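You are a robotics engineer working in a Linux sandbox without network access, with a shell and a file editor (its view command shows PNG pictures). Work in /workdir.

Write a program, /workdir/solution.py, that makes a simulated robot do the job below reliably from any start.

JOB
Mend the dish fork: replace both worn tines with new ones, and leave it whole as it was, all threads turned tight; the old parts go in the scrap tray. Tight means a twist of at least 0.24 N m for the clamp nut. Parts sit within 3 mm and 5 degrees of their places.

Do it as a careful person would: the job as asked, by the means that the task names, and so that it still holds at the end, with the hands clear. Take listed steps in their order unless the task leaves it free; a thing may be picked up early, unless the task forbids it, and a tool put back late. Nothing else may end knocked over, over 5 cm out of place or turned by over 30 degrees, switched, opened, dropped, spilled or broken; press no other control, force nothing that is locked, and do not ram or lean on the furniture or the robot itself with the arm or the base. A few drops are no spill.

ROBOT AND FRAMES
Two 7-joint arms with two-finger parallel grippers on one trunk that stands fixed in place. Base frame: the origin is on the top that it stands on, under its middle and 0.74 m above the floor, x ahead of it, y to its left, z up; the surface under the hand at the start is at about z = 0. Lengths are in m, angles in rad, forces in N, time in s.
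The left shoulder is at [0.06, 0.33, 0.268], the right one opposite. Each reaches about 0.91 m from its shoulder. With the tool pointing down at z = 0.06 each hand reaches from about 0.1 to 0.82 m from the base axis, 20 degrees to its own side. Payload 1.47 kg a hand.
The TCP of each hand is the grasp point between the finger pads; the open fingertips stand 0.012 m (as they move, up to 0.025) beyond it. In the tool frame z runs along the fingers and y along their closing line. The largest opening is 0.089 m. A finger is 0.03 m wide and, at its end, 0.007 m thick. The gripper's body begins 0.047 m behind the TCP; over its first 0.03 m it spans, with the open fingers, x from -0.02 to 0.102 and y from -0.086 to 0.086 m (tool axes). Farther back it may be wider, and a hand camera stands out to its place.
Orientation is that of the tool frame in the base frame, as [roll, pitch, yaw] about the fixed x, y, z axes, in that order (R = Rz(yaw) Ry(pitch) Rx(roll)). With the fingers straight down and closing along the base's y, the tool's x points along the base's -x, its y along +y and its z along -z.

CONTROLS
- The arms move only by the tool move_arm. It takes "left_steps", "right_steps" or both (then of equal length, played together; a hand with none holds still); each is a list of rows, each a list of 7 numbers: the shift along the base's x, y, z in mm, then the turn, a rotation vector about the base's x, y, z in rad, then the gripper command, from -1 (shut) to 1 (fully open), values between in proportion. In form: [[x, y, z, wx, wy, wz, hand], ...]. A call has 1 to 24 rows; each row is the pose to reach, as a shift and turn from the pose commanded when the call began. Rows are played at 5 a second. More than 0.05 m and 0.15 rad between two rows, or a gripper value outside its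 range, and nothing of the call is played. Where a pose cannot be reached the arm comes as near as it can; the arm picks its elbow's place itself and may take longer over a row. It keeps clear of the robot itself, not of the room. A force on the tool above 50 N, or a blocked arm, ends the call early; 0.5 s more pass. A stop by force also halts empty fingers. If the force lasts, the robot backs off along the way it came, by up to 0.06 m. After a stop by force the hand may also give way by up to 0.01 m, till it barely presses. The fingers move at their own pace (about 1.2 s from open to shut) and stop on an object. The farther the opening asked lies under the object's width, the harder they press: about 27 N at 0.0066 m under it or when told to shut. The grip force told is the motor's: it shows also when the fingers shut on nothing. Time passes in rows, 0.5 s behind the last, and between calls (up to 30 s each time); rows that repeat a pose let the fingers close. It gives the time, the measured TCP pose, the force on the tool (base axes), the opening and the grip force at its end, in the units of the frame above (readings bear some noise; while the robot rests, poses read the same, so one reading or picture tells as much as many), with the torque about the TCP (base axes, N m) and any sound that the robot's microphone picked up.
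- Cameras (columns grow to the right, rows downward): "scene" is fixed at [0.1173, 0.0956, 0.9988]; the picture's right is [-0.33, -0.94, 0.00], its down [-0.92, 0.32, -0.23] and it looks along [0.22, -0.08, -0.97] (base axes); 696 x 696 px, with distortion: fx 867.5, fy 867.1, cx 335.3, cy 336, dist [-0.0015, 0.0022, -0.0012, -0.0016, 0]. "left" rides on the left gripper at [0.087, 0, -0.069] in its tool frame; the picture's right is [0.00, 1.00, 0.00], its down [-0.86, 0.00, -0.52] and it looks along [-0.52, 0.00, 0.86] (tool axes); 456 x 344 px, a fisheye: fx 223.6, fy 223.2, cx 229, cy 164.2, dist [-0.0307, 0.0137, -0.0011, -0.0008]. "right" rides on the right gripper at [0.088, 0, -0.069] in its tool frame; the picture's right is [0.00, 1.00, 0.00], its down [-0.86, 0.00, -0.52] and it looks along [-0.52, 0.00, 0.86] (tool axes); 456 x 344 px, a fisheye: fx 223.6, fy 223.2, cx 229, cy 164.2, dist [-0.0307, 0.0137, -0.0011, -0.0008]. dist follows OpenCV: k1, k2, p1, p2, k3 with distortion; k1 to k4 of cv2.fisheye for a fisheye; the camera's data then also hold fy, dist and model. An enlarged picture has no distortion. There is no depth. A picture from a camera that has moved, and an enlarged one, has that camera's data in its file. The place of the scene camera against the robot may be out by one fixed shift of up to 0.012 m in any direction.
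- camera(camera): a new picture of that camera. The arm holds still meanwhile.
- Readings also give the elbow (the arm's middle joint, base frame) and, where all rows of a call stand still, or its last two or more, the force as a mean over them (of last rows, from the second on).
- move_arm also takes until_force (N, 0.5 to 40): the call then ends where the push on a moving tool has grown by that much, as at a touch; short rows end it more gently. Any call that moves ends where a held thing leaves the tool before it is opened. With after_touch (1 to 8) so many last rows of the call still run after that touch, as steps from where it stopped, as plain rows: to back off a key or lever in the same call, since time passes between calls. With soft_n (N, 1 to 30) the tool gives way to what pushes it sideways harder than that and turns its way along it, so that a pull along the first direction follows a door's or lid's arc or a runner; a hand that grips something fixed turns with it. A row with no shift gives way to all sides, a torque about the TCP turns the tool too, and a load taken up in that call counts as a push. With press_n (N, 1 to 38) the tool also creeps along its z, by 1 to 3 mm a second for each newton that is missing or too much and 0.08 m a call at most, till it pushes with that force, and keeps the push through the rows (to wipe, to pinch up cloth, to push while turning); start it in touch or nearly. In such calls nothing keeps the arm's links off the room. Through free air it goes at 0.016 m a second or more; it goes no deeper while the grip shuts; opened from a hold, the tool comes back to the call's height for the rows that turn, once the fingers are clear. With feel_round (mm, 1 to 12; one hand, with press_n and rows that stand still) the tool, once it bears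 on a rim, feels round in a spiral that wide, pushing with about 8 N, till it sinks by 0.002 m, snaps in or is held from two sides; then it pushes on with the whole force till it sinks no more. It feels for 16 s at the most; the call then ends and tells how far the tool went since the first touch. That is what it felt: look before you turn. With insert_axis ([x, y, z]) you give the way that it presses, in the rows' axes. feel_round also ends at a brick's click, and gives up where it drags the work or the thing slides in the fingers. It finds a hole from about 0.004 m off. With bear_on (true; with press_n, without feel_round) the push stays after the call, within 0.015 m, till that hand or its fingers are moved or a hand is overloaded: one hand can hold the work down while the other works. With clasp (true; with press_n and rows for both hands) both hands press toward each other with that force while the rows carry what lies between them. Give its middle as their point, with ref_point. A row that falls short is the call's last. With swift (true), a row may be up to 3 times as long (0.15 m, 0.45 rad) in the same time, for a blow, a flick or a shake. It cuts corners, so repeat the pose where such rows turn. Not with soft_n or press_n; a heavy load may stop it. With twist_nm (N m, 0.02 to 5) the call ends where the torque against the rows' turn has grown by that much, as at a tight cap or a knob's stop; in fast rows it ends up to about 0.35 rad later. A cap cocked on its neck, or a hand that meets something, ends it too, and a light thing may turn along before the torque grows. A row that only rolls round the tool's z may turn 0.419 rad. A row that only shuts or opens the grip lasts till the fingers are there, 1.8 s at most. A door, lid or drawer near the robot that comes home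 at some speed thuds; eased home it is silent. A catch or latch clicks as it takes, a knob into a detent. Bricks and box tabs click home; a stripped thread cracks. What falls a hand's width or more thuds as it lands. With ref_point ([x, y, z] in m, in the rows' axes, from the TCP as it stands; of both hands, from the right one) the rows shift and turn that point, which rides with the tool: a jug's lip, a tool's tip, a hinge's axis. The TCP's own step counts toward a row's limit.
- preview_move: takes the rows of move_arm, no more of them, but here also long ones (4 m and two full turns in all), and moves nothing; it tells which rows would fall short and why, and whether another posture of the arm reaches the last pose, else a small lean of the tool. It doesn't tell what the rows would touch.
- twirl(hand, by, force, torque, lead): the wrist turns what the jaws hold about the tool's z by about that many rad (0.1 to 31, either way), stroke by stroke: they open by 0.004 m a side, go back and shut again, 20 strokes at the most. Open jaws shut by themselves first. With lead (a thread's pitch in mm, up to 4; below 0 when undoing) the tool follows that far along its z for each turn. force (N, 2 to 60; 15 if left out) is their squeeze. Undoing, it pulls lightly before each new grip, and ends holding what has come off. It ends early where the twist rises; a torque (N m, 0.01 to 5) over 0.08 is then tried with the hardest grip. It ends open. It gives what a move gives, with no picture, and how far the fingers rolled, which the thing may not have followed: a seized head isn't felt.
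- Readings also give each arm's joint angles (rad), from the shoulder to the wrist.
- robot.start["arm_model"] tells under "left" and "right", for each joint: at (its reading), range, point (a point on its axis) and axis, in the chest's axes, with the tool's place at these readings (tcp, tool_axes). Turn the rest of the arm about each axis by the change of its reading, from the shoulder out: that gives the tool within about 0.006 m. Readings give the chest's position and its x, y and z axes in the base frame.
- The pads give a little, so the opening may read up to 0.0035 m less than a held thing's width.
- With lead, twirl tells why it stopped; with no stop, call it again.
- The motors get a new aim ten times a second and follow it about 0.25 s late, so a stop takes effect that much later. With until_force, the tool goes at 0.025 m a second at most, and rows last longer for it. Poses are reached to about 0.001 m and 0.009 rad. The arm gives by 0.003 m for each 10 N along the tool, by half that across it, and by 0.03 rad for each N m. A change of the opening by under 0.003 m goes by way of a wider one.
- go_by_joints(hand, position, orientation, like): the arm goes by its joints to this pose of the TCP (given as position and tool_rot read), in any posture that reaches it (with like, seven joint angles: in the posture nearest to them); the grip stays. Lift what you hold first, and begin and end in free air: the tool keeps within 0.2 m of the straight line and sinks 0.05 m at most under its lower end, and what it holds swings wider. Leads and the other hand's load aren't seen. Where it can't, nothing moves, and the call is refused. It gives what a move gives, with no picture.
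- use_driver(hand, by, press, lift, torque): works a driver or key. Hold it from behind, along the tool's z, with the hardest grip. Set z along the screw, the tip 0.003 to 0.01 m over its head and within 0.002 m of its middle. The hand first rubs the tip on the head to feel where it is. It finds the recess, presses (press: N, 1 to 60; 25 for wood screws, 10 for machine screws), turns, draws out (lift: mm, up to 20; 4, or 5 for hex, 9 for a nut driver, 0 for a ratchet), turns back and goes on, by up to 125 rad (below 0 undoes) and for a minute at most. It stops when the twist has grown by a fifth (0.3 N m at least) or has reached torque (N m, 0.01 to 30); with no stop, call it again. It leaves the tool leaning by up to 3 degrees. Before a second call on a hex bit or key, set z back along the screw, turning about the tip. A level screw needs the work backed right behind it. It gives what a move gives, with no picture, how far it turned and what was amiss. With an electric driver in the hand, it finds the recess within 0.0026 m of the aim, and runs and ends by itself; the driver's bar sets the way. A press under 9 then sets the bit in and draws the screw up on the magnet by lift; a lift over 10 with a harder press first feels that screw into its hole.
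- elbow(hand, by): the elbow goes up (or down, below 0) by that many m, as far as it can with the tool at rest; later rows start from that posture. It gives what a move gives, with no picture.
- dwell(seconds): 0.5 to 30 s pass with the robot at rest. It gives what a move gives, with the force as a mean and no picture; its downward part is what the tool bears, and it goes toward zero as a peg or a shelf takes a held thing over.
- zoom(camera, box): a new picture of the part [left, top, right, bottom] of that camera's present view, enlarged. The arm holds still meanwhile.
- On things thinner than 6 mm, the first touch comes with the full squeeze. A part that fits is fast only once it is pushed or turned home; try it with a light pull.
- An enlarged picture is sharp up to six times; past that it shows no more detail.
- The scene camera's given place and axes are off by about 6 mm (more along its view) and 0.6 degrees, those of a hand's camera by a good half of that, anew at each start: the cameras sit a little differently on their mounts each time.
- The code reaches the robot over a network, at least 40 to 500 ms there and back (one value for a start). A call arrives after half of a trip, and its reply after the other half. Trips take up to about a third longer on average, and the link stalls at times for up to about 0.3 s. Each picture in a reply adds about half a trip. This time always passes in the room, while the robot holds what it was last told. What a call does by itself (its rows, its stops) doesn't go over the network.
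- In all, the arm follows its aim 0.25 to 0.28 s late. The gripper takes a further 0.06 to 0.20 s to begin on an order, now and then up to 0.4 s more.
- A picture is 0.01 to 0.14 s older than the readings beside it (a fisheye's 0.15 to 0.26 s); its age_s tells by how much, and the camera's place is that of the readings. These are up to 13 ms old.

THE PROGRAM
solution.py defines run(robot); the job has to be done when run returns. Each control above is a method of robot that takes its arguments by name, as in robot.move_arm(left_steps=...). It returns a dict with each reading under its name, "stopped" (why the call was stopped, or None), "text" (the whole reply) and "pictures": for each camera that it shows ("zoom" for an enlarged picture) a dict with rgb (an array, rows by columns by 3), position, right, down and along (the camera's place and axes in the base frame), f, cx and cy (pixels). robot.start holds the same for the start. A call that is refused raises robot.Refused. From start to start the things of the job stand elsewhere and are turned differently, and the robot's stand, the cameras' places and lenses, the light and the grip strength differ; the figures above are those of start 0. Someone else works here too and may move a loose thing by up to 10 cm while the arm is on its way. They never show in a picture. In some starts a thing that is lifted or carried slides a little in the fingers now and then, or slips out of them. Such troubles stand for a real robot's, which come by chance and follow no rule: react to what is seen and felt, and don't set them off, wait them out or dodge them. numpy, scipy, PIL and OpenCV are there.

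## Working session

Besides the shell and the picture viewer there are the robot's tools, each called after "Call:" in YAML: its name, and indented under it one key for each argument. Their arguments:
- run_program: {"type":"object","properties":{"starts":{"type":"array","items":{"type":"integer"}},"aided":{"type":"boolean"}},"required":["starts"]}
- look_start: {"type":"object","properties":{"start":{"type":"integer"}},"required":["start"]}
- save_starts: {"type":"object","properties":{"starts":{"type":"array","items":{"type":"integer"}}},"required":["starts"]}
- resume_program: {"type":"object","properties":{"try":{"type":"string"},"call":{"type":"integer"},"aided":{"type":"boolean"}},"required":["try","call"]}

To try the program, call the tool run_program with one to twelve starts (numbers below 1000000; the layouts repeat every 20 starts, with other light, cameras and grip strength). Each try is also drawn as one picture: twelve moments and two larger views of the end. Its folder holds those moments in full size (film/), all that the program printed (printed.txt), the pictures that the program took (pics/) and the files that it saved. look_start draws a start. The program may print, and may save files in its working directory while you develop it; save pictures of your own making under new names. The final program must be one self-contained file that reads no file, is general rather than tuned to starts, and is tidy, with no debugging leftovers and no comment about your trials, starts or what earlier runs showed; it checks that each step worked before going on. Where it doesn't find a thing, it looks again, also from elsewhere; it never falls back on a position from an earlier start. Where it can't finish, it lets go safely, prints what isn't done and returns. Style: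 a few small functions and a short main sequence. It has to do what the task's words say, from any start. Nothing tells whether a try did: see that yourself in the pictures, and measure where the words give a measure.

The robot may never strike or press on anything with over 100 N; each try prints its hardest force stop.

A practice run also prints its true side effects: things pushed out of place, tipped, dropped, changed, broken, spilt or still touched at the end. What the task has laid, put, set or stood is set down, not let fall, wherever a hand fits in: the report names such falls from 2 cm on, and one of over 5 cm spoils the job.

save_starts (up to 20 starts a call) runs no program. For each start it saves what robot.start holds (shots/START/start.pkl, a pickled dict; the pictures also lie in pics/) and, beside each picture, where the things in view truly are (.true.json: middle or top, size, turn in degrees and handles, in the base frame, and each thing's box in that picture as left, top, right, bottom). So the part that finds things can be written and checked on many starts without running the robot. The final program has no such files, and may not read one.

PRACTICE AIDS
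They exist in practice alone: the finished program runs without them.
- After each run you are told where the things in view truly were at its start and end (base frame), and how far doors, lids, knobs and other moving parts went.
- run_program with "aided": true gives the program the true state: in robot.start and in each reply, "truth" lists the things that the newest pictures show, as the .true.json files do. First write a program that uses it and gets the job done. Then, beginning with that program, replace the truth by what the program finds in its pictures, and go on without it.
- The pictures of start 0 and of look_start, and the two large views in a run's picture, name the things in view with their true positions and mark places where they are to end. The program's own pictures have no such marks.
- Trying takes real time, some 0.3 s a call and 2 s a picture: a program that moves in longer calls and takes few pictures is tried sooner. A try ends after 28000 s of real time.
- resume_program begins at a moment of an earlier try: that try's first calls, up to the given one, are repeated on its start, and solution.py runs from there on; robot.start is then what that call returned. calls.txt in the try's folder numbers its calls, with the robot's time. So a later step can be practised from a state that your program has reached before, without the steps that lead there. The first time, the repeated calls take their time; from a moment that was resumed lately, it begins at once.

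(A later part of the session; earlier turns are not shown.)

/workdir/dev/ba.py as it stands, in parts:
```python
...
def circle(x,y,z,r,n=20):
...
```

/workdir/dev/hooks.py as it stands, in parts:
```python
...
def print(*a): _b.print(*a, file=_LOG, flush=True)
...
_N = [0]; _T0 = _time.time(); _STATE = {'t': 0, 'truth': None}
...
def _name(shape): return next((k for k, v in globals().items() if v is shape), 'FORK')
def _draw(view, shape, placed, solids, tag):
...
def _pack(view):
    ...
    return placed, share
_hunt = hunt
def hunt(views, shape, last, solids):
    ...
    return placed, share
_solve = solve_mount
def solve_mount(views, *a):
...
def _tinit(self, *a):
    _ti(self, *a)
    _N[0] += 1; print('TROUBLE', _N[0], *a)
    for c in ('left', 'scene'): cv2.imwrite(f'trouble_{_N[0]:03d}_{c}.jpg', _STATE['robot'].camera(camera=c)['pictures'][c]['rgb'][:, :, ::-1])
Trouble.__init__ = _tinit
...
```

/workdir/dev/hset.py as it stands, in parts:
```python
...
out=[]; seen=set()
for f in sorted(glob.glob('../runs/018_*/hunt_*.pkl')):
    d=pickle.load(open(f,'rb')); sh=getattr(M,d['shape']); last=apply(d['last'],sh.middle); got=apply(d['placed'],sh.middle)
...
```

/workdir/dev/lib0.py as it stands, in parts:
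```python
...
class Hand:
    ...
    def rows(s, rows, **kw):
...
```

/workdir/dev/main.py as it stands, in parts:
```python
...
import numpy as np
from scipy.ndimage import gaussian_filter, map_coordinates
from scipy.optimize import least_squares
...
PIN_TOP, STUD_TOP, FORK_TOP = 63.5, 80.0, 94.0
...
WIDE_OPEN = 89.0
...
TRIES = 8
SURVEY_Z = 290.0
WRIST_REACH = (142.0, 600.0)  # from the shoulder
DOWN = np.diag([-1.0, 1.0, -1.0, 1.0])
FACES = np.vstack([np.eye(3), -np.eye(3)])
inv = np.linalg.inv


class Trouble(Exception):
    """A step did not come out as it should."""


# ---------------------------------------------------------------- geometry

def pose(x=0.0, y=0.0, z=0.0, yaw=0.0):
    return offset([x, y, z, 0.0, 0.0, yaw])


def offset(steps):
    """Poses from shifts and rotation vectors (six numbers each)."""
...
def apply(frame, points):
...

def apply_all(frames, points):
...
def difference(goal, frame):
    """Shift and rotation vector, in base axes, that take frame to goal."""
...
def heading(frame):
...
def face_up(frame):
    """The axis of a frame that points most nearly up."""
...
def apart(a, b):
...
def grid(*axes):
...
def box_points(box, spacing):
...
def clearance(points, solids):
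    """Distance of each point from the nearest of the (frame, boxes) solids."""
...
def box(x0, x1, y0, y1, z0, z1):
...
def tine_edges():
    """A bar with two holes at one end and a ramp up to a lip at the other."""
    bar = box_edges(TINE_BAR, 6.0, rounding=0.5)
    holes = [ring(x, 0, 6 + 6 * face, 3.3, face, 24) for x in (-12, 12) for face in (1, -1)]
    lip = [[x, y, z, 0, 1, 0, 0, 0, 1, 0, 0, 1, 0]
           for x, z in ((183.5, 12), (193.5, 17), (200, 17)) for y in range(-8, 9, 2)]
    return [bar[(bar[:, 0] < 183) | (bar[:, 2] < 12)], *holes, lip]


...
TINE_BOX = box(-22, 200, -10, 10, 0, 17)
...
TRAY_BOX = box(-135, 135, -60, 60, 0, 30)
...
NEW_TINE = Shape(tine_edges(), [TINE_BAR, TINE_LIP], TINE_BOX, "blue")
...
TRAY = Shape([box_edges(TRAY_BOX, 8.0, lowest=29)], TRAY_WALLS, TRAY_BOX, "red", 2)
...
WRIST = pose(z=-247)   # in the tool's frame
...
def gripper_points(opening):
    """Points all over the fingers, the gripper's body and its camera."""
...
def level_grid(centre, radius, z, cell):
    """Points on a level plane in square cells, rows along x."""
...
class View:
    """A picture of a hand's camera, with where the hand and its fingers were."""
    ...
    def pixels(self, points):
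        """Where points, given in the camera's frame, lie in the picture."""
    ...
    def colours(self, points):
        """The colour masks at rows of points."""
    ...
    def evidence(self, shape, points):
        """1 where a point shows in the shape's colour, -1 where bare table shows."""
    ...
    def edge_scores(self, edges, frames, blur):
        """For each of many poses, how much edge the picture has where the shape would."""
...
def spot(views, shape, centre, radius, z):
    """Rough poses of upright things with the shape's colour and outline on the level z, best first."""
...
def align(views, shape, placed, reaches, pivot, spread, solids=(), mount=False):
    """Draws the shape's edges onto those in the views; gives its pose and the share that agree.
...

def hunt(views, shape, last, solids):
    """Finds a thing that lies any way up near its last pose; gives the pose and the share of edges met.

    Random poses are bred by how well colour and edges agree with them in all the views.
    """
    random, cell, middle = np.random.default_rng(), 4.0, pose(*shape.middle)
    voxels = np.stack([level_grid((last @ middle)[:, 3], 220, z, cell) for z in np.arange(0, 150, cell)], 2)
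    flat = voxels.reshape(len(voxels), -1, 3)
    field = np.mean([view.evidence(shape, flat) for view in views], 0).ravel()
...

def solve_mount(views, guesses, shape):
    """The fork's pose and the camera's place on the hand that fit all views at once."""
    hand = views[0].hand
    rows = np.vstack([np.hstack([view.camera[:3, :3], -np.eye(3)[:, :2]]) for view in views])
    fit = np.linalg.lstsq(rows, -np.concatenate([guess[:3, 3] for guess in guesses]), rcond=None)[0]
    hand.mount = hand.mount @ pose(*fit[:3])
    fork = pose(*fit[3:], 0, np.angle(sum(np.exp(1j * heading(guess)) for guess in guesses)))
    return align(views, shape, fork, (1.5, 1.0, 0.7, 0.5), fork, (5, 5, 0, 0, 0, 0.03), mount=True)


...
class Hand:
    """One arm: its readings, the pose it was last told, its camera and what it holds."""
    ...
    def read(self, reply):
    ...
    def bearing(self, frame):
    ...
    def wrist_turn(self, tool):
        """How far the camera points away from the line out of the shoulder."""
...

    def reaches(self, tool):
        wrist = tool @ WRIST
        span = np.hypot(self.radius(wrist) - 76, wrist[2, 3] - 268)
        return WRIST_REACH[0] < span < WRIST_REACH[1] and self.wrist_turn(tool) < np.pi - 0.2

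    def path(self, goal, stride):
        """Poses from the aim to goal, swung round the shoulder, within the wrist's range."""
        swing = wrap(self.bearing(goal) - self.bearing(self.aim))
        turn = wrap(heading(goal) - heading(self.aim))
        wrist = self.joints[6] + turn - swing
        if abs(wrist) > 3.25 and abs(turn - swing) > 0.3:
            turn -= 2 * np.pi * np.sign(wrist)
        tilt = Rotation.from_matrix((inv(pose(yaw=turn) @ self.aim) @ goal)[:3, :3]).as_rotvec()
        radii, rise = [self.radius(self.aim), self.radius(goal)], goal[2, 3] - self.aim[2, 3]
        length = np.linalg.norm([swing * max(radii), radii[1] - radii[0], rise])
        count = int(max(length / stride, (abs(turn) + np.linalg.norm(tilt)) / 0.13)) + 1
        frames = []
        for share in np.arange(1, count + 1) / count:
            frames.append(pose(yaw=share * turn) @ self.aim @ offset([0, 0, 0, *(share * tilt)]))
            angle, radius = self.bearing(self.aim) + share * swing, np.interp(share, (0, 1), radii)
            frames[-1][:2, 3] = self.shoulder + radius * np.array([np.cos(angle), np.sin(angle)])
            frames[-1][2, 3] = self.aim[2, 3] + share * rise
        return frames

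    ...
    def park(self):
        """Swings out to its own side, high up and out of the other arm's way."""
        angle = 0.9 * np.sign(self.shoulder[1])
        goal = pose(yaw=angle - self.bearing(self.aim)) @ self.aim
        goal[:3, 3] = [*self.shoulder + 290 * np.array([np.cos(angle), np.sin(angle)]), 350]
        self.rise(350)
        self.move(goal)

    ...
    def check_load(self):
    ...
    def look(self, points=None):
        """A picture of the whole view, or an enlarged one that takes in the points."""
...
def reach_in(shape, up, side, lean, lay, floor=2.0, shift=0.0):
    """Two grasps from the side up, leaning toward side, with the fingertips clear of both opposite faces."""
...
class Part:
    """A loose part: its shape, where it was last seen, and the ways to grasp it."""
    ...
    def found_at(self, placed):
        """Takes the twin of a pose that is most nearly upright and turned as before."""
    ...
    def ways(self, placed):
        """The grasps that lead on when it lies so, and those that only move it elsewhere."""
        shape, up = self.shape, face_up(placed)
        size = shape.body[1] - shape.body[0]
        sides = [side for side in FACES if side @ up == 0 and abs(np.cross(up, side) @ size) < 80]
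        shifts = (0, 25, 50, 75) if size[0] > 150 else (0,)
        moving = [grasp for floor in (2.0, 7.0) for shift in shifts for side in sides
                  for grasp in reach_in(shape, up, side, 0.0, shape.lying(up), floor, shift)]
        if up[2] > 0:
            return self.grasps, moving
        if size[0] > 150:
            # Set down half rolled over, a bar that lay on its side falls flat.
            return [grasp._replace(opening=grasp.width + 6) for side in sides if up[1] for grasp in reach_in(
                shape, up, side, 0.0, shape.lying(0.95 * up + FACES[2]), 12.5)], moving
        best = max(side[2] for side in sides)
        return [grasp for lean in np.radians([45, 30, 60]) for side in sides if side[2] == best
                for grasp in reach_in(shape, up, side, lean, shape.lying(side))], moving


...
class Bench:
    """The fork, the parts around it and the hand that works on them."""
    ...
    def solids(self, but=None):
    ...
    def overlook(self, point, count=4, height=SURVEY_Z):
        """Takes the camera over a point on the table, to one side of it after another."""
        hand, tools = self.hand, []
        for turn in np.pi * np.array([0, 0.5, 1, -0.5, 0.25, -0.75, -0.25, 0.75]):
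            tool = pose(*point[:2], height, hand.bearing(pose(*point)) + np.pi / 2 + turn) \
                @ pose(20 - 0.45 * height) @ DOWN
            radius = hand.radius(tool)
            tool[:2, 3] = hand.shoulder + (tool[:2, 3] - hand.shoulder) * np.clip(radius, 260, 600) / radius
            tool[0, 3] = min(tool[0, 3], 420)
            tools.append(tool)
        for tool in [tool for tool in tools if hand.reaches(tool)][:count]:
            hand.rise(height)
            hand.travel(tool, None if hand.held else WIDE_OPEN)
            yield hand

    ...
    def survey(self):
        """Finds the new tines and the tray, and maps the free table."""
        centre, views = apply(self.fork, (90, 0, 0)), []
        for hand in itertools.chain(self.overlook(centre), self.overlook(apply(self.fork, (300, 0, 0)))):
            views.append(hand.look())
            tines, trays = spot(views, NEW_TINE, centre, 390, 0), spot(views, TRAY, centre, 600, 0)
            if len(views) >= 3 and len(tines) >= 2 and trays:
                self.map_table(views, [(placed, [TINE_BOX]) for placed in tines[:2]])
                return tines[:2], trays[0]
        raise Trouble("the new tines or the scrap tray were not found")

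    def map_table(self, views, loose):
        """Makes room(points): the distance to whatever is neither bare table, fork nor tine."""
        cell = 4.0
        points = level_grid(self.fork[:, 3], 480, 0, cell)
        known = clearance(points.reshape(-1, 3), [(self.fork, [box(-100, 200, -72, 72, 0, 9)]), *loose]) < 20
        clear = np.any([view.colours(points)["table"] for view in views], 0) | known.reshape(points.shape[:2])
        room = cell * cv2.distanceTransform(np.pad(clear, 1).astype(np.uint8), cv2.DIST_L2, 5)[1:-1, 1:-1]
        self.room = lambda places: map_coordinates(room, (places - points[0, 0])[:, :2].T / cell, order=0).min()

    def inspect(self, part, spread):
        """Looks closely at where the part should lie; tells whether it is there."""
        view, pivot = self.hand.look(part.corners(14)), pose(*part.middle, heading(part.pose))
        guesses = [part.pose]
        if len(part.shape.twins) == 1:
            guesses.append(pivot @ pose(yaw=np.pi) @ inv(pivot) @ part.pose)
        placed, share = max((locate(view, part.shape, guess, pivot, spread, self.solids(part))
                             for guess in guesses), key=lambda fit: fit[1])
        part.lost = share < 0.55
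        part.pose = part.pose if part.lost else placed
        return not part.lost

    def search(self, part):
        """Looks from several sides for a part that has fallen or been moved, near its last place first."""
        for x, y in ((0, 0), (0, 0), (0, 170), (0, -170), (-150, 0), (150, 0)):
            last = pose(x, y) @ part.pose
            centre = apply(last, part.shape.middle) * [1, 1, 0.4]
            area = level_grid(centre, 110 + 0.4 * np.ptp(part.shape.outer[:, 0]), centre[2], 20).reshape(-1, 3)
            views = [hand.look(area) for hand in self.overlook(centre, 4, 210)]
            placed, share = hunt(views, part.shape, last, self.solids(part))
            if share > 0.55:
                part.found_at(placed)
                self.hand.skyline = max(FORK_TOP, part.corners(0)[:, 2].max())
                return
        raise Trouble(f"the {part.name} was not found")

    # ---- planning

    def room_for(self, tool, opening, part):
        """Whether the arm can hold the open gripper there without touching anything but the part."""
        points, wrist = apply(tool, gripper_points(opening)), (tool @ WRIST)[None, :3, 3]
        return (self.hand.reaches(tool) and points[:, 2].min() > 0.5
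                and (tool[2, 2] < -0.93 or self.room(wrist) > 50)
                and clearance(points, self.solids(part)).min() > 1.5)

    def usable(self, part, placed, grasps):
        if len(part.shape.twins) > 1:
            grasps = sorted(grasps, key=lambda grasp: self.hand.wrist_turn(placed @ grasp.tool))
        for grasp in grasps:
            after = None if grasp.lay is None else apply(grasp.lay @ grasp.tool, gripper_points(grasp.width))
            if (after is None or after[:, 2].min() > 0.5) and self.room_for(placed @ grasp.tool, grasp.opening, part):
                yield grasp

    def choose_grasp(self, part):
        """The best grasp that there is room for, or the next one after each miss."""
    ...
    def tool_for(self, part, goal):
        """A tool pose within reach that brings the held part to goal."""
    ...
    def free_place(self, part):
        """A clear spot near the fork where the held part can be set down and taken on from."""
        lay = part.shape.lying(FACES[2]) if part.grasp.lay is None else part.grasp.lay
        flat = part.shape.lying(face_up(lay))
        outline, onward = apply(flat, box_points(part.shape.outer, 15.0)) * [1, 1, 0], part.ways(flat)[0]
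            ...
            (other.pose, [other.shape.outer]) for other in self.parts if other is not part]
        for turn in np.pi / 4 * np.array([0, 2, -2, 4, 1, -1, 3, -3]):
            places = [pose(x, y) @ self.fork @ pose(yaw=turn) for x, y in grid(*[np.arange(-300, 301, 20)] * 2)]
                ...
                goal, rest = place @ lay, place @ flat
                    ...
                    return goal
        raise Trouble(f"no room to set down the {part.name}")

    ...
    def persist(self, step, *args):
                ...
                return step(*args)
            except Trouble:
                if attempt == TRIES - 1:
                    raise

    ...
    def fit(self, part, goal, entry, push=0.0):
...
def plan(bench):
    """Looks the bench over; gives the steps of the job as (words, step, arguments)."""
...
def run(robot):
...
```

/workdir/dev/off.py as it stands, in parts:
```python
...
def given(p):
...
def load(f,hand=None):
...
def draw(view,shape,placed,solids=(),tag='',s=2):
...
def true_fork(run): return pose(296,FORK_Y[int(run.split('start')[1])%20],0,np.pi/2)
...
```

```bash
cd /workdir && cat > dev/ed.py <<'E'
P='/workdir/dev/main.py'
class Ed:
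    def __enter__(s): s.s=open(P).read(); return s
    def __exit__(s,t,*a):
        if t is None: open(P,'w').write(s.s)
    def rep(s,a,b):
        assert s.s.count(a)==1,(s.s.count(a),a); s.s=s.s.replace(a,b)
    def between(s,a,b,new):
        assert s.s.count(a)==1,(s.s.count(a),a)
        i=s.s.index(a); j=s.s.index(b,i); s.s=s.s[:i]+new+s.s[j:]
E
cd dev && python - <<'E'
from ed import Ed
with Ed() as e:
    e.rep("((183.5, 12),","((183, 12),")
    e.between("def hunt(","def solve_mount",'''def colour_field(views, shape, centre, radius, barred):
    """Gives a measure of how much a point shows in the shape's colour in all views, and likely points."""
    cell = 4.0
    voxels = np.stack([level_grid(centre, radius, z, cell) for z in np.arange(0, 150, cell)], 2)
    points = voxels.reshape(-1, 3)
    field = np.mean([view.evidence(shape, points.reshape(len(voxels), -1, 3)) for view in views], 0).ravel()
    field[barred(points)] = -1
    field = gaussian_filter(field.reshape(voxels.shape[:3]), 0.7)
    odds = np.clip(field - 0.3, 1e-3, 1).ravel() ** 3
    return (lambda places: map_coordinates(field, np.moveaxis(places - points[0], -1, 0) / cell, order=1),
            points[RANDOM.choice(len(points), 14000, p=odds / odds.sum())])


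def grounded(shape, frames):
    """The poses, lifted where they would reach under the table."""
    lowest = apply_all(frames, box_points(shape.outer, np.inf))[..., 2].min(1)
    return offset(np.outer(np.maximum(-lowest, 0), np.eye(6)[2])) @ frames


def distinct(shape, frames, count, spacing):
    """The first so many poses that differ from each other."""
    corners = apply_all(frames, shape.outer * 0.5 + shape.middle * 0.5).reshape(len(frames), -1)
    left, kept = np.ones(len(frames), bool), []
    while left.any() and len(kept) < count:
        kept.append(left.argmax())
        left &= abs(corners - corners[kept[-1]]).max(1) > spacing
    return frames[kept]


def hunt(views, shape, last, radius, barred):
    """Rough poses, best first, of a thing that lies any way up within radius of its last pose.

    Random poses are bred by how well colour and edges agree with them in all the views.
    """
    middle, edges = pose(*shape.middle), shape.edges[::1 + len(shape.edges) // 130]
    colour, likely = colour_field(views, shape, apply(last, shape.middle), radius, barred)
    inner = edges[::2, :3] - 2 * (edges[::2, 6:9] + edges[::2, 9:12])
    quarters = offset(np.c_[np.zeros((24, 3)), Rotation.create_group("O").as_rotvec()])
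    lever = np.r_[1, 1, 1, np.linalg.norm(np.cross(np.eye(3), shape.outer[1] - shape.middle), axis=1)]
    anywhere = offset(np.c_[likely, RANDOM.uniform(-np.pi, np.pi, (len(likely), 1)) * [0, 0, 1]])
    nearby = last @ middle @ offset(RANDOM.normal(size=(6000, 6)) * 12 / lever)
    frames = np.vstack([anywhere @ RANDOM.choice(quarters, len(likely)), nearby]) @ inv(middle)
    frames[::2, 2, 3] -= RANDOM.uniform(0, 200, len(frames) // 2)
    for step in (12, 9, 7, 5, 4, 3, 2.5, 2, 1.5):
        frames = grounded(shape, frames)
        scores = colour(apply_all(frames, inner)).mean(1)
        fair = np.argsort(-scores)[:3000]
        scores = scores[fair] + 2 * np.mean([view.edge_scores(edges, frames[fair], step / 3) for view in views], 0)
        best = distinct(shape, frames[fair[np.argsort(-scores)]], 150, 5.0)
        parents = best[(len(best) * RANDOM.random(4500) ** 2).astype(int)]
        steps = RANDOM.normal(size=(4500, 6)) * RANDOM.uniform(0, step, (4500, 1)) / lever
        turns = np.where(RANDOM.random((4500, 1, 1)) < 0.2, RANDOM.choice(quarters, 4500), np.eye(4))
        frames = np.vstack([best, parents @ middle @ offset(steps) @ turns @ inv(middle)])
    return best


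def refine(views, shape, rough, solids):
    """The exact pose from a rough one, flat on the table if that fits as well, and the share of edges met."""
    reaches, pivot = (2.5, 1.5, 1.0, 0.7), pose(*apply(rough, shape.middle))
    free, share = align(views, shape, rough, reaches, pivot, (6, 6, 6, 0.2, 0.2, 0.2), solids)
    lying = shape.lying(face_up(free))
    place = free @ inv(lying)
    if abs(place[2, 3]) < 5:
        flat = pose(*place[:2, 3], 0, heading(place)) @ lying
        flat, flat_share = align(views, shape, flat, reaches, pivot, (6, 6, 0, 0, 0, 0.2), solids)
        if flat_share > share - 0.06:
            return flat, max(share, flat_share)
    return free, share


''')
    e.rep("inv = np.linalg.inv\n","RANDOM = np.random.default_rng()\ninv = np.linalg.inv\n")
    e.between("    def reaches(self, tool):","    def path(",'''    def reaches(self, tool):
        """Whether the arm can hold the tool there, clear of the trunk and the other arm."""
        wrist, outline = tool @ WRIST, apply(tool, [[0, 0, 0], [95, 0, -80], WRIST[:3, 3]])[:, :2]
        span = np.hypot(self.radius(wrist) - 76, wrist[2, 3] - 268)
        return (WRIST_REACH[0] < span < WRIST_REACH[1] and self.wrist_turn(tool) < np.pi - 0.2
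                and np.hypot(*outline.T).min() > 85
                and np.hypot(*(outline - self.shoulder * [1, -1]).T).min() > 150)

''')
    e.rep("WRIST_REACH = (142.0, 600.0)","WRIST_REACH = (142.0, 620.0)")
    e.rep("angle = 0.9 * np.sign","angle = 1.2 * np.sign")
    e.rep("self.shoulder + 290 * np.array","self.shoulder + 500 * np.array")
    e.between("        hand, tools = self.hand, []\n","        for tool in [tool for",'''        hand, tools, stands = self.hand, [], grid(np.arange(160, 421, 20), np.arange(-300, 900, 20))
        own, other = (np.hypot(*(stands - arm.shoulder).T) for arm in (hand, self.spare))
        stands = stands[(own > 260) & (own < 600) & (other > 260)]
        for turn in np.pi * np.array([0, 0.5, 1, -0.5, 0.25, -0.75, -0.25, 0.75]):
            tool = pose(*point[:2], height, hand.bearing(pose(*point)) + np.pi / 2 + turn) \\
                @ pose(20 - 0.45 * height) @ DOWN
            tool[:2, 3] = stands[np.hypot(*(stands - tool[:2, 3]).T).argmin()]
            tools.append(tool)
''')
    e.rep("self.map_table(views, [(placed, [TINE_BOX]) for placed in tines[:2]])",
          "self.map_table(views, [(trays[0], [TRAY_BOX])] + [(placed, [TINE_BOX]) for placed in tines[:2]])")
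    e.between("    def map_table(","    def inspect(",'''    def map_table(self, views, loose):
        """Makes room(points): the distance from all that is foreign to the job, taken to rise steeply."""
        cell = 4.0
        points = level_grid(self.fork[:, 3], 560, 0, cell)
        known = clearance(points.reshape(-1, 3), [(self.fork, [box(-100, 200, -72, 72, 0, 9)]), *loose]) < 20
        clear = np.any([view.colours(points)["table"] for view in views], 0) | known.reshape(points.shape[:2])
        room = cell * (distance_transform_edt(clear) - distance_transform_edt(~clear))
        self.room = lambda places: 0.3 * places[:, 2] + map_coordinates(
            room, (places - points[0, 0])[:, :2].T / cell, order=0, cval=-99)

''')
    e.rep("from scipy.ndimage import gaussian_filter","from scipy.ndimage import distance_transform_edt, gaussian_filter")
    e.between("    def search(self, part):","    # ---- planning",'''    def scan(self, part, last, margin, wrong=()):
        """Rough poses of a part within margin of last, and the views from all sides that gave them."""
        shape, barred = part.shape, self.solids(part) + list(wrong)
        bounds = box(*np.ravel(shape.outer.T + [-margin, margin]))
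        area = np.clip(apply(last, box_points(bounds, 30.0)), [-np.inf, -np.inf, 0], [np.inf, np.inf, 60])
        views = [hand.look(area) for hand in self.overlook(apply(last, shape.middle), 4, 210)]
        return views, hunt(views, shape, last, np.ptp(bounds, axis=0).max() / 2,
                           lambda points: (clearance(points, barred) == 0) | (self.room(points * [1, 1, 0]) < -12))

    def search(self, part):
        """Looks for a part that has fallen or been moved: where it last was, then ever wider around."""
        wrong = []
        wide = (self.scan(part, pose(x, y) @ part.pose, 150, wrong)[1][0]
                for x, y in ((0, 0), (0, 0), (0, 200), (0, -200), (0, 0), (-150, 0), (150, 0)))
        for guess in itertools.chain([part.pose], wide):
            views, rough = self.scan(part, guess, 35)
            placed, share = max((refine(views, part.shape, frame, self.solids(part)) for frame in [guess, *rough[:10]]),
                                key=lambda fit: fit[1])
            if share > 0.5:
                part.found_at(placed)
                self.hand.skyline = max(FORK_TOP, part.corners(0)[:, 2].max())
                return
            wrong.append((placed, [part.shape.outer]))
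        raise Lost(f"the {part.name} was not found")

''')
    e.rep('''    """A step did not come out as it should."""
''','''    """A step did not come out as it should."""


class Lost(Trouble):
    """A part is nowhere to be seen, so that trying again is of no use."""
''')
    e.rep('''            except Trouble:
                if attempt == TRIES - 1:
''','''            except Trouble as trouble:
                if attempt == TRIES - 1 or isinstance(trouble, Lost):
''')
    e.between("        points, wrist = apply(tool, gripper_points","    def usable",'''        points = apply(tool, gripper_points(opening))
        return (self.hand.reaches(tool) and points[:, 2].min() > 0.5 and self.room(points).min() > 2
                and self.room((tool @ WRIST)[None, :3, 3]) > 45
                and clearance(points, self.solids(part)).min() > 1.5)

''')
    e.between("        for turn in np.pi / 4 * np.array([0, 2,","        raise Trouble(f\"no room to set",'''        shifts = grid(*[np.arange(-300, 301, 20)] * 2)
        for gap, turn in itertools.product((38, 15), np.pi / 4 * np.array([0, 2, -2, 4, 1, -1, 3, -3])):
            places = []
            for place in (pose(x, y) @ self.fork @ pose(yaw=turn) for x, y in shifts):
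                room, radius = self.room(apply(place, outline)).min(), self.hand.radius(place)
                if room > gap - 10 and radius > 275:
                    places.append((apart(place, self.fork) - 2.5 * min(room, 95) + 2 * max(radius, 520), place))
            for _, place in sorted(places, key=lambda pair: pair[0]):
                if (clearance(apply(place, outline + [0, 0, 3]), things).min() > gap
                        and self.room_for(self.tool_for(part, place @ lay), part.grasp.opening, part)
                        and any(self.usable(part, place @ flat, onward))):
                    return place @ lay
''')
    e.rep('''        moving = [grasp for floor in (2.0, 7.0) for shift in shifts for side in sides
                  for grasp in reach_in(shape, up, side, 0.0, shape.lying(up), floor, shift)]
''','''        moving = [grasp._replace(opening=min(grasp.width + gap, WIDE_OPEN)) for lean, gap, floor, shift, side
                  in itertools.product((0.0, 0.35, 0.7), (11, 6), (2.0, 7.0), shifts, sides)
                  for grasp in reach_in(shape, up, side, lean, shape.lying(up), floor, shift)]
''')
E
cat > hb.py <<'E'
from off import *
import json,functools
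class R: pass
@functools.cache
def bench_of(run):
    s=int(run.split('start')[1]); r=R(); r.start=pickle.load(open(f'/workdir/shots/{s%20}/start.pkl','rb')); b=Bench(r); b.fork=true_fork(run)
    d=pickle.load(open(sorted(glob.glob(run+'/fit_*.pkl'))[20],'rb')); b.hand.mount=d['mount']; b.hand.table=d['table']
    vs=[]
    for f in sorted(glob.glob(run+'/pics/*_left.json'))[1:9]:
        p=json.load(open(f))
        if abs(p['position'][2]-0.359)>0.01 or p.get('model')!='fisheye' or len(vs)>=3: continue
        p['rgb']=cv2.imread(f[:-4]+'png')[:,:,::-1]; v=View(p,b.hand); v.tool=given(p)@inv(given(r.start['pictures']['left']))@b.hand.first_view.tool; vs.append(v)
    c=apply(b.fork,(90,0,0)); b.tines=spot(vs,NEW_TINE,c,390,0)[:2]; b.tray=spot(vs,TRAY,c,600,0)[0]
    b.map_table(vs,[(b.tray,[TRAY_BOX])]+[(p,[TINE_BOX]) for p in b.tines]); return b
E
cat > h1.py <<'E'
from hb import *
import time
S=pickle.load(open('../tmp/hset.pkl','rb'))
ids=[int(a) for a in sys.argv[1:]] or range(len(S))
for i in ids:
    f,t=S[i]; d=load(f); b=bench_of(os.path.dirname(f)); sh=getattr(M,d['shape']); c=1000*np.array(t['centre']); t0=time.time()
    best=hunt(d['views'],sh,d['last'],150+np.ptp(sh.outer,axis=0).max()/2,lambda p:(clearance(p,d['solids'])==0)|(b.room(p*[1,1,0])<-12))
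    errs=np.linalg.norm(apply_all(best,sh.middle[None])[:,0]-c,axis=1)
    pl,share=max((refine(d['views'],sh,fr,d['solids']) for fr in best[:10]),key=lambda x:x[1])
    print(i,d['shape'],'tilt',t['tilt'],'err0 %.0f'%errs[0],'rank',int(np.argmax(errs<12)) if errs.min()<12 else None,'| err %.1f tilt %.0f share %.2f t%.0f'%(np.linalg.norm(apply(pl,sh.middle)-c),np.degrees(np.arccos(np.clip(pl[2,2],-1,1))),share,time.time()-t0),flush=True)
E
export OMP_NUM_THREADS=1 OPENBLAS_NUM_THREADS=1; (timeout 560 python h1.py 1 3 4 5 6 7 10 13 16 17 18 19 > ../tmp/a.txt 2>&1 &) ; timeout 560 python h1.py 21 23 24 25 26 27 28 35 36 38 39 0; sleep 20; cat ../tmp/a.txt
```

```text
21 NUT tilt 90 err0 1 rank 0 | err 1.2 tilt 91 share 0.57 t16
23 HOOD tilt 180 err0 1 rank 0 | err 0.7 tilt 179 share 0.63 t15
24 NEW_TINE tilt 179 err0 4 rank 0 | err 0.5 tilt 178 share 0.64 t15
25 HOOD tilt 180 err0 1 rank 0 | err 0.9 tilt 179 share 0.65 t15
26 NUT tilt 180 err0 27 rank None | err 26.8 tilt 109 share 0.39 t14
27 WORN_TINE tilt 0 err0 1 rank 0 | err 0.6 tilt 0 share 0.42 t16
28 HOOD tilt 90 err0 0 rank 0 | err 0.8 tilt 90 share 0.81 t15
35 WORN_TINE tilt 90 err0 4 rank 0 | err 7.7 tilt 109 share 0.46 t16
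36 HOOD tilt 180 err0 1 rank 0 | err 0.9 tilt 180 share 0.68 t16
38 NEW_TINE tilt 179 err0 4 rank 0 | err 0.6 tilt 175 share 0.63 t17
39 PLATE tilt 17 err0 140 rank None | err 141.6 tilt 46 share 0.29 t12
0 NEW_TINE tilt 0 err0 1 rank 0 | err 0.5 tilt 0 share 0.58 t16
1 PLATE tilt 180 err0 169 rank None | err 168.6 tilt 80 share 0.34 t13
3 WORN_TINE tilt 0 err0 1 rank 0 | err 0.6 tilt 0 share 0.42 t13
4 NUT tilt 180 err0 0 rank 0 | err 1.0 tilt 175 share 0.48 t15
5 NEW_TINE tilt 0 err0 1 rank 0 | err 4.8 tilt 171 share 0.42 t15
6 PLATE tilt 0 err0 2 rank 0 | err 0.1 tilt 180 share 0.45 t15
7 NUT tilt 28 err0 3 rank 0 | err 0.7 tilt 28 share 0.67 t16
10 NEW_TINE tilt 18 err0 1 rank 0 | err 6.9 tilt 162 share 0.71 t16
13 WORN_TINE tilt 90 err0 6 rank 0 | err 2.4 tilt 75 share 0.40 t16
16 NUT tilt 96 err0 5 rank 0 | err 4.5 tilt 83 share 0.48 t14
17 NEW_TINE tilt 171 err0 31 rank 27 | err 32.1 tilt 97 share 0.25 t14
18 NEW_TINE tilt 172 err0 3 rank 0 | err 0.8 tilt 171 share 0.52 t16
19 NUT tilt 90 err0 9 rank 0 | err 10.6 tilt 114 share 0.39 t14
```

```bash
cd /workdir/dev && cat > h2.py <<'E'
from hb import *
S=pickle.load(open('../tmp/hset.pkl','rb')); rows=[]
for i in [int(a) for a in sys.argv[1:]]:
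    f,t=S[i]; d=load(f); b=bench_of(os.path.dirname(f)); sh=getattr(M,d['shape']); c=1000*np.array(t['centre'])
    best=hunt(d['views'],sh,d['last'],150+np.ptp(sh.outer,axis=0).max()/2,lambda p:(clearance(p,d['solids'])==0)|(b.room(p*[1,1,0])<-12))
    fits=sorted((refine(d['views'],sh,fr,d['solids']) for fr in best[:10]),key=lambda x:-x[1]); pl,share=fits[0]
    print(i,[(round(s,2),round(p[2,2],2),round(np.linalg.norm(apply(p,sh.middle)-c))) for p,s in fits], 'evid',[float(v.evidence(sh,(c+[[[x,y,5] for x in (-10,-5,0,5,10)] for y in (-10,-5,0,5,10)])).mean().round(2)) for v in d['views']],'room',b.room(c[None]*[1,1,0]),clearance(c[None],d['solids']))
    ims=[]
    for v in d['views']:
        im=draw(v,sh,pl,d['solids'],f'{i} {share:.2f}',s=1); cv2.circle(im,tuple(v.pixels(apply(inv(v.camera),c)).astype(int).tolist()),22,(255,0,255),1); ims.append(im)
    rows.append(np.hstack(ims))
cv2.imwrite('../tmp/m.png',cv2.resize(np.vstack(rows),None,fx=0.85,fy=0.85,interpolation=cv2.INTER_AREA))
E
python h2.py 10 1 39 | sed 's/np.float64//g'
```

```text
10 [(0.68, (-0.95), 7), (0.64, (0.95), 1), (0.61, (0.95), 1), (0.61, (0.95), 1), (0.6, (0.95), 1), (0.59, (0.95), 1), (0.48, (-0.95), 7), (0.34, (-0.65), 3), (0.29, (0.53), 4), (0.26, (0.65), 4)] evid [0.7599999904632568, 0.8399999737739563, 0.800000011920929, 0.8399999737739563] room [208.] [36.]
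1 [(0.35, (-0.18), 169), (0.35, (0.17), 170), (0.31, (0.17), 169), (0.31, (0.17), 169), (0.3, (-0.17), 169), (0.29, (0.15), 170), (0.29, (0.17), 170), (0.28, (-0.19), 169), (0.25, (-0.18), 169), (0.23, (0.0), 172)] evid [0.9599999785423279, 0.9599999785423279, 0.0, 0.9599999785423279] room [117.64] [18.29]
39 [(0.29, (0.69), 137), (0.27, (-0.69), 144), (0.26, (-0.7), 141), (0.26, (-0.7), 141), (0.25, (0.68), 136), (0.24, (0.7), 141), (0.23, (0.7), 145), (0.21, (-0.69), 137), (0.21, (-0.68), 142), (0.19, (-0.69), 143)] evid [0.9599999785423279, 0.9599999785423279, 0.9200000166893005, 0.9599999785423279] room [88.] [18.92]
```

View /workdir/tmp/m.png

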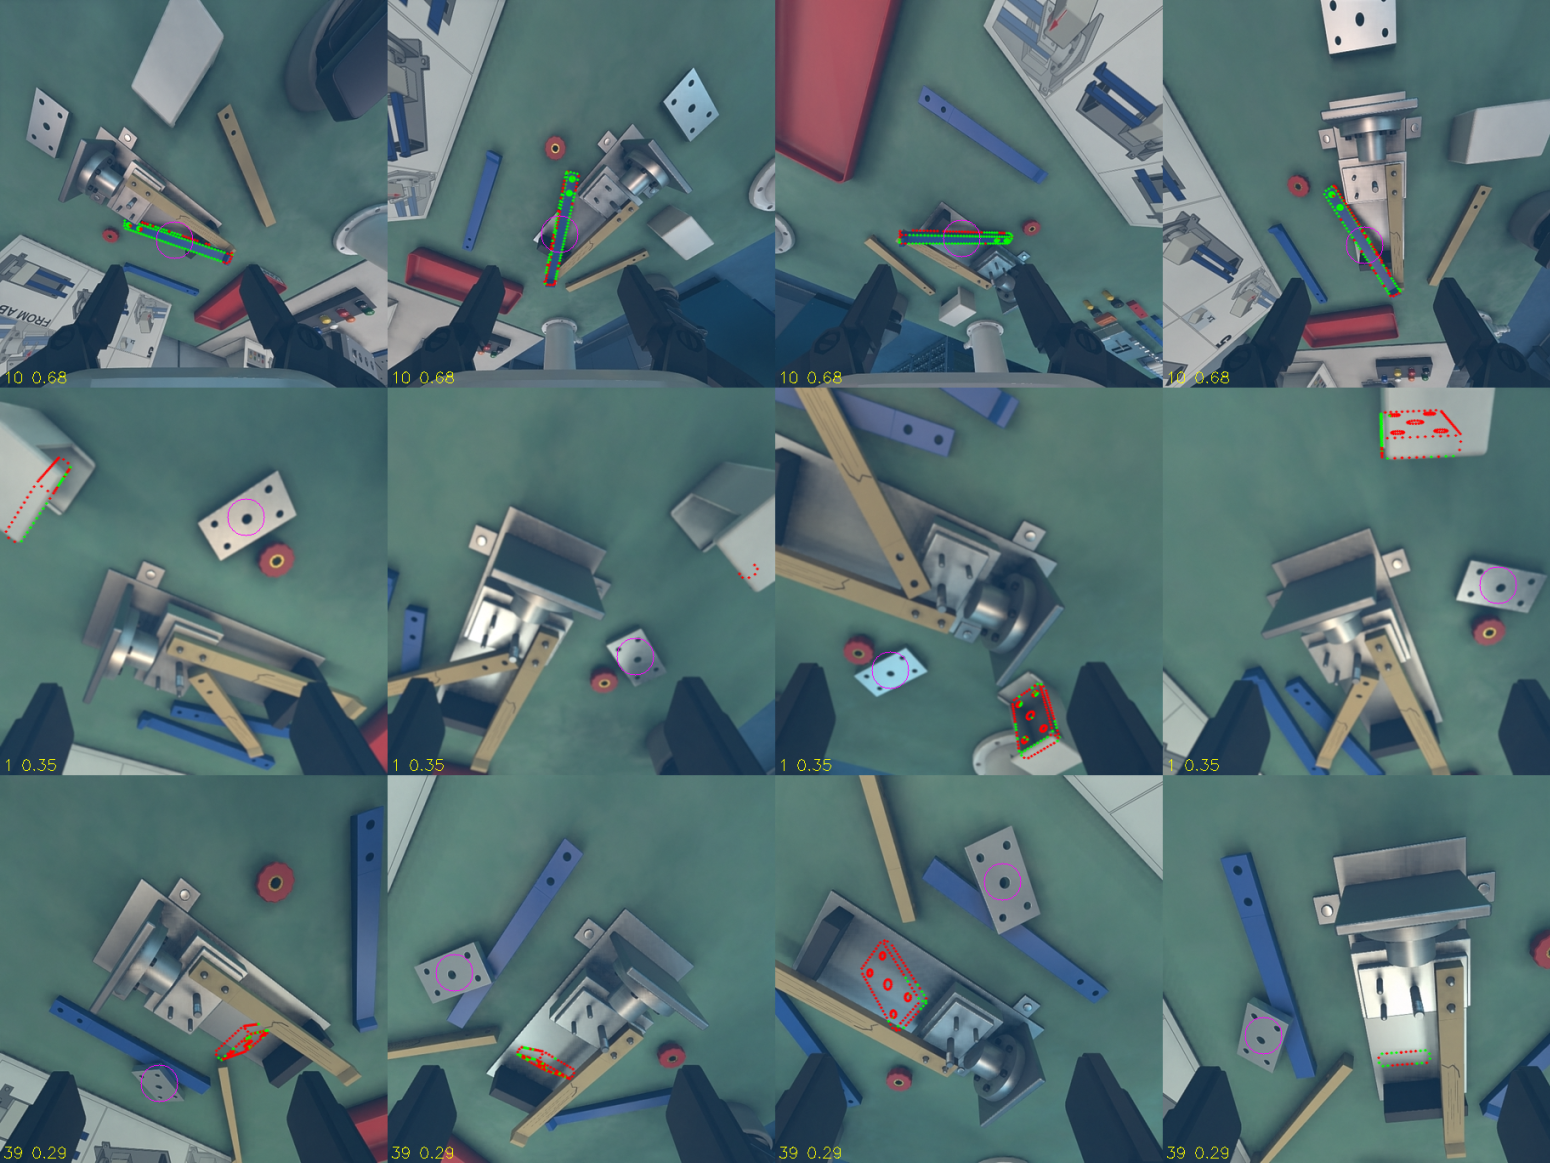

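```bash
cd /workdir/dev && python - <<'E'
from ed import Ed
with Ed() as e:
    e.between("    field = np.mean([view.evidence(shape, points.reshape","    odds = ",'''    field = np.mean([view.evidence(shape, points.reshape(len(voxels), -1, 3)) for view in views], 0)
    field = field.reshape(voxels.shape[:3])
    field = 0.7 * (field - 0.7 * gaussian_filter(field, 3.0))
    field = gaussian_filter(np.where(barred(points).reshape(field.shape), -0.5, field), 0.7)
''')
    e.rep("odds = np.clip(field - 0.3, 1e-3, 1).ravel() ** 3","odds = np.clip(field, 1e-3, 1).ravel() ** 4")
    e.rep("Gives a measure of how much a point shows in the shape's colour in all views, and likely points.","Gives a measure of how a point stands out in the shape's colour in all views, and likely points.")
    e.rep('''    return [bar[(bar[:, 0] < 183) | (bar[:, 2] < 12)], *holes, lip]
''','''    ramp = [[183 + 10.5 * share, 10 * side, 12 + 5 * share, 0.9, 0, 0.43, 0, side, 0, 0, 0, 1, 0]
            for share in np.linspace(0.2, 0.9, 8) for side in (1, -1)]
    return [bar[(bar[:, 0] < 183) | (bar[:, 2] < 12)], *holes, lip, ramp]
''')
    e.rep('''                                key=lambda fit: fit[1])
            if share > 0.5:
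                part.found_at''','''                                key=lambda fit: fit[1] + 0.02 * fit[0][2, 2])
            if share > 0.5:
                part.found_at''')
E
cat > slipper.py <<'E'


_rng = np.random.default_rng(); _SL = {'row': None, 'n': 0, 'held': None, 'troubles': 0}
_play = Hand.play
def _slip_play(self, frames, **options):
    if self.held is not _SL['held']:
        _SL['held'] = self.held
        _SL['row'] = int(_rng.integers(2, 30)) if self.held and _SL['n'] < 5 and _rng.random() < (0.38 if self.held.grasp.lay is None else 0.1) else None
    if self.held and _SL['row'] is not None and not options and self.asked == 0:
        if _SL['row'] < min(len(frames), 22):
            k = _SL['row']; _SL['row'] = None; _SL['n'] += 1; part = self.held
            rows = [[*difference(f, self.aim).tolist(), -1.0 if i < k else min(2 * (part.grasp.width + 7) / WIDE_OPEN - 1, 1)] for i, f in enumerate((frames + [frames[-1]])[:k + 2])]
            self.read(self.robot.move_arm(left_steps=rows)); self.aim = self.tool
            self.read(self.robot.move_arm(left_steps=[[0, 0, 0, 0, 0, 0, rows[-1][-1]]] * 3))
            print('DROP', part.name, (self.tool @ part.in_hand @ pose(*part.shape.middle))[:3, 3].round(0))
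            self.check_load(); return None
        _SL['row'] = max(_SL['row'] - len(frames), 0)
    return _play(self, frames, **options)
Hand.play = _slip_play
E
python - <<'E'
s=open('hooks.py').read()
i=s.index("_hunt = hunt"); j=s.index("_solve = solve_mount")
s=s[:i]+'''_scan = Bench.scan; _NAME = {'HOOD': 'fork hood', 'NUT': 'clamp nut', 'PLATE': 'clamp plate', 'NEW_TINE': 'new tine', 'WORN_TINE': 'worn tine'}
def _true(part, mid):
    ts = [t for t in _STATE['truth'] or [] if t['name'] == _NAME[_name(part.shape)]]
    return min(ts, key=lambda t: np.linalg.norm(1000 * np.array(t['centre']) - mid)) if ts else None
def _scan2(self, part, last, margin, wrong=()):
    views, rough = _scan(self, part, last, margin, wrong); _N[0] += 1; _STATE['scan'] = (views, _N[0]); _STATE['shares'] = []
    cv2.imwrite(f'hunt_{_N[0]:03d}.jpg', np.hstack([_draw(v, part.shape, rough[0], self.solids(part), f'{_N[0]}') for v in views]))
    _pickle.dump(dict(views=[_pack(v) for v in views], shape=_name(part.shape), last=last, margin=margin, wrong=list(wrong), solids=self.solids(part), rough=rough[:12], truth=_STATE['truth']), open(f'hunt_{_N[0]:03d}.pkl', 'wb'))
    print(f'scan {_N[0]} {"wide" if margin > 60 else "close"} {_name(part.shape)} {apply(rough[0], part.shape.middle).round(0)}')
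    return views, rough
Bench.scan = _scan2
_refine = refine
def refine(views, shape, rough, solids):
    placed, share = _refine(views, shape, rough, solids); _STATE['shares'].append(share)
    print(f'  refine {apply(placed, shape.middle).round(0)} up {placed[2, :3]} {share:.2f}'); return placed, share
_found = Part.found_at
def _found2(self, placed):
    _found(self, placed); t = _true(self, self.middle); views, n = _STATE['scan']
    cv2.imwrite(f'hunt_{n:03d}.jpg', np.hstack([_draw(v, self.shape, self.pose, (), f'{n}') for v in views]))
    print(f'FOUND {n} {self.middle.round(0)} tilt {np.degrees(np.arccos(np.clip(self.pose[2, 2], -1, 1))):.0f} s{max(_STATE["shares"]):.2f}' + (f' true {t["tilt"]} e{np.linalg.norm(1000 * np.array(t["centre"]) - self.middle):.0f}' if t else ''))
Part.found_at = _found2
'''+s[j:]
s=s.replace("""    _N[0] += 1; print('TROUBLE', _N[0], *a)
""","""    _N[0] += 1; print('TROUBLE', _N[0], *a); _STATE['nt'] = _STATE.get('nt', 0) + 1
    if _STATE['nt'] > 30 or _time.time() - _T0 > 3600: raise RuntimeError('cut off')
""")
open('hooks.py','w').write(s)
E
cat > sum.sh <<'E'
#!/bin/bash
for d in $(ls -dv /workdir/runs/$1_*); do echo -n "== $(basename $d): "; grep -hE "^(TROUBLE|END|OK|WAY|DROP|FAILED|Stopped|FOUND|scan.*wide)|crack|Error" $d/log.txt | grep -v "left the fingers" | sed -E 's/ rot .* ez [0-9.]+//; s/TROUBLE/T/; s/^scan ([0-9]+) wide.*/w\1/; s/^OK.*/ok/; s/^WAY.*/WAY/; s/FOUND/F/; s/ +/ /g; s/\[ /[/g; s/\. / /g; s/\.\]/]/g; s/-0([] ])/0\1/g; s/ the / /g; s/ of its place//; s/END sim/END/' | cut -c1-${2:-70} | tr '\n' '|' ; echo; done
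E
export OMP_NUM_THREADS=1 OPENBLAS_NUM_THREADS=1; (timeout 560 python h1.py 1 5 6 10 13 16 17 19 > ../tmp/a.txt 2>&1 &) ; timeout 560 python h1.py 23 26 27 28 35 36 38 39; sleep 10; cat ../tmp/a.txt
```

```text
23 HOOD tilt 180 err0 1 rank 0 | err 0.7 tilt 179 share 0.63 t18
26 NUT tilt 180 err0 58 rank None | err 135.8 tilt 108 share 0.30 t14
27 WORN_TINE tilt 0 err0 1 rank 0 | err 7.1 tilt 179 share 0.49 t17
28 HOOD tilt 90 err0 1 rank 0 | err 0.8 tilt 90 share 0.80 t16
35 WORN_TINE tilt 90 err0 4 rank 0 | err 5.6 tilt 112 share 0.39 t17
36 HOOD tilt 180 err0 1 rank 0 | err 0.9 tilt 180 share 0.70 t18
38 NEW_TINE tilt 179 err0 3 rank 0 | err 0.7 tilt 175 share 0.71 t18
39 PLATE tilt 17 err0 1 rank 0 | err 0.8 tilt 17 share 0.79 t13
1 PLATE tilt 180 err0 2 rank 0 | err 0.4 tilt 180 share 0.49 t17
5 NEW_TINE tilt 0 err0 1 rank 0 | err 4.8 tilt 172 share 0.45 t18
6 PLATE tilt 0 err0 2 rank 0 | err 0.1 tilt 180 share 0.45 t15
10 NEW_TINE tilt 18 err0 1 rank 0 | err 6.8 tilt 163 share 0.68 t16
13 WORN_TINE tilt 90 err0 5 rank 0 | err 1.2 tilt 91 share 0.39 t19
16 NUT tilt 96 err0 5 rank 0 | err 4.5 tilt 83 share 0.48 t15
17 NEW_TINE tilt 171 err0 30 rank 41 | err 31.3 tilt 98 share 0.26 t15
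19 NUT tilt 90 err0 11 rank 0 | err 10.6 tilt 114 share 0.40 t13
```

```bash
cd /workdir/dev && cat > mc.py <<'E'
from hb import *
import time,collections
rng=np.random.default_rng(1); tot=collections.Counter()
def take(b,p):
    g=b.choose_grasp(p); p.grasp=g; p.in_hand=inv(g.tool); b.hand.held=p; return g
def put(b,p):
    goal=b.free_place(p); p.found_at(b.tool_for(p,goal)@p.in_hand); b.hand.held=None
    if p.grasp.lay is not None: p.found_at(goal@inv(p.grasp.lay)@p.shape.lying(face_up(p.grasp.lay)))
for run in sys.argv[2:]:
    b=bench_of('../runs/'+run); f=b.fork
    b.find_fork=b.measure_fork=b.spare.park=lambda:None; b.survey=lambda:(b.tines,b.tray)
    plan(b); hood,nut,plate,w1,w2,n1,n2,tray=b.parts; t0=time.time()
    for p in (hood,nut,plate): take(b,p); put(b,p)
    print(run,[(p.middle[:2].round().tolist(),round(b.hand.radius(p.pose))) for p in (hood,nut,plate)],'%.0fs'%(time.time()-t0),flush=True)
    for k in range(int(sys.argv[1])):
        p=[hood,nut,plate,n1][k%4]; keep=p.pose
        ups={hood:[2,0,0,1,5],nut:[2,5,0],plate:[2],n1:[2,2,1]}[p]
        while True:
            up=FACES[rng.choice(ups)]; s=rng.random(); c=s*p.middle[:2]+(1-s)*(apply(f,(89,0,0))[:2] if p is n1 else f[:2,3])+rng.normal(size=2)*45
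            T=pose(*c,0,rng.uniform(-np.pi,np.pi) if p is not n1 else heading(f)+rng.normal()*0.5)@p.shape.lying(up); pts=apply(T,box_points(p.shape.outer,8))
            if clearance(pts,b.solids(p)+[(tray.pose,[TRAY_BOX])]).min()>1 and b.room(pts*[1,1,0]).min()>0: break
        p.found_at(T); n=0
        try:
            while take(b,p).lay is not None and n<6: put(b,p); n+=1
            tot[p.name,'ok' if n<6 else 'loop']+=1
        except Trouble as e:
            tot[p.name,'fail']+=1; print('   ',e,'step',n,'up',face_up(p.pose),p.middle.round(),'rel',apply(inv(f),p.middle).round(),'yaw %.0f'%np.degrees(heading(T@inv(p.shape.lying(up)))),'gap %.0f'%clearance(pts,b.solids(p)).min(),flush=True)
        b.hand.held=None; p.pose=keep
print(sorted(tot.items()))
E
export OMP_NUM_THREADS=1 OPENBLAS_NUM_THREADS=1; (timeout 560 python mc.py 24 018_start0 018_start2 018_start3 018_start5 017_start6 > ../tmp/a.txt 2>&1 &) ; timeout 560 python mc.py 24 018_start7 018_start8 018_start9 018_start14 017_start4; sleep 10; cat ../tmp/a.txt
```

```text
018_start7 [([176.0, -160.0], 504), ([436.0, -20.0], 514), ([316.0, -160.0], 553)] 6s
018_start8 [([296.0, 20.0], 390), ([196.0, 60.0], 302), ([336.0, 460.0], 305)] 4s
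018_start9 [([136.0, -150.0], 486), ([176.0, -50.0], 397), ([436.0, -30.0], 521)] 5s
018_start14 [([296.0, -80.0], 473), ([416.0, -20.0], 499), ([336.0, 340.0], 276)] 5s
017_start4 [([296.0, -80.0], 473), ([196.0, -40.0], 394), ([156.0, -120.0], 460)] 5s
    no room to grasp the clamp plate step 0 up [0. 0. 1.] [252. -66.   5.] rel [-166.   44.    5.] yaw -136 gap 6
[(('clamp plate', 'fail'), 1), (('clamp plate', 'ok'), 29), (('hood', 'ok'), 30), (('new tine', 'ok'), 30), (('nut', 'ok'), 30)]
018_start0 [([136.0, -140.0], 476), ([176.0, -40.0], 388), ([156.0, 40.0], 305)] 5s
    no room to grasp the clamp plate step 0 up [0. 0. 1.] [110. -93.   5.] rel [  7. 186.   5.] yaw -19 gap 12
    no room to grasp the hood step 0 up [-0. -0. -1.] [ 192. -120.   28.] rel [-20. 104.  28.] yaw -43 gap 3
    no room to grasp the hood step 0 up [-0. -1. -0.] [  55. -196.   46.] rel [-96. 241.  46.] yaw -165 gap 142
018_start2 [([136.0, -140.0], 476), ([176.0, -40.0], 388), ([156.0, 40.0], 305)] 5s
018_start3 [([136.0, -140.0], 476), ([176.0, -40.0], 388), ([156.0, 40.0], 305)] 5s
    no room to grasp the hood step 0 up [-0. -1. -0.] [  75. -208.   46.] rel [-108.  221.   46.] yaw -11 gap 118
    no room to grasp the hood step 0 up [0. 0. 1.] [ 117. -185.   28.] rel [-85. 179.  28.] yaw 178 gap 79
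    no room to grasp the nut step 0 up [0. 0. 1.] [ 168. -117.    9.] rel [-17. 128.   9.] yaw 45 gap 4
    no room to grasp the hood step 0 up [0. 0. 1.] [ 116. -201.   28.] rel [-101.  180.   28.] yaw -171 gap 84
018_start5 [([296.0, -80.0], 473), ([196.0, -40.0], 394), ([176.0, -140.0], 484)] 5s
    no room to grasp the clamp plate step 0 up [0. 0. 1.] [289. -99.   5.] rel [-199.    7.    5.] yaw 157 gap 12
    no room to grasp the nut step 0 up [0. 0. 1.] [245. -70.   9.] rel [-170.   51.    9.] yaw 11 gap 4
    no room to grasp the clamp plate step 0 up [0. 0. 1.] [262. -54.   5.] rel [-154.   34.    5.] yaw 24 gap 11
017_start6 [([136.0, -160.0], 496), ([176.0, -60.0], 407), ([156.0, 20.0], 325)] 5s
    no room to grasp the hood step 0 up [1. 0. 0.] [ 156. -226.   28.] rel [-126.  140.   28.] yaw 85 gap 37
```

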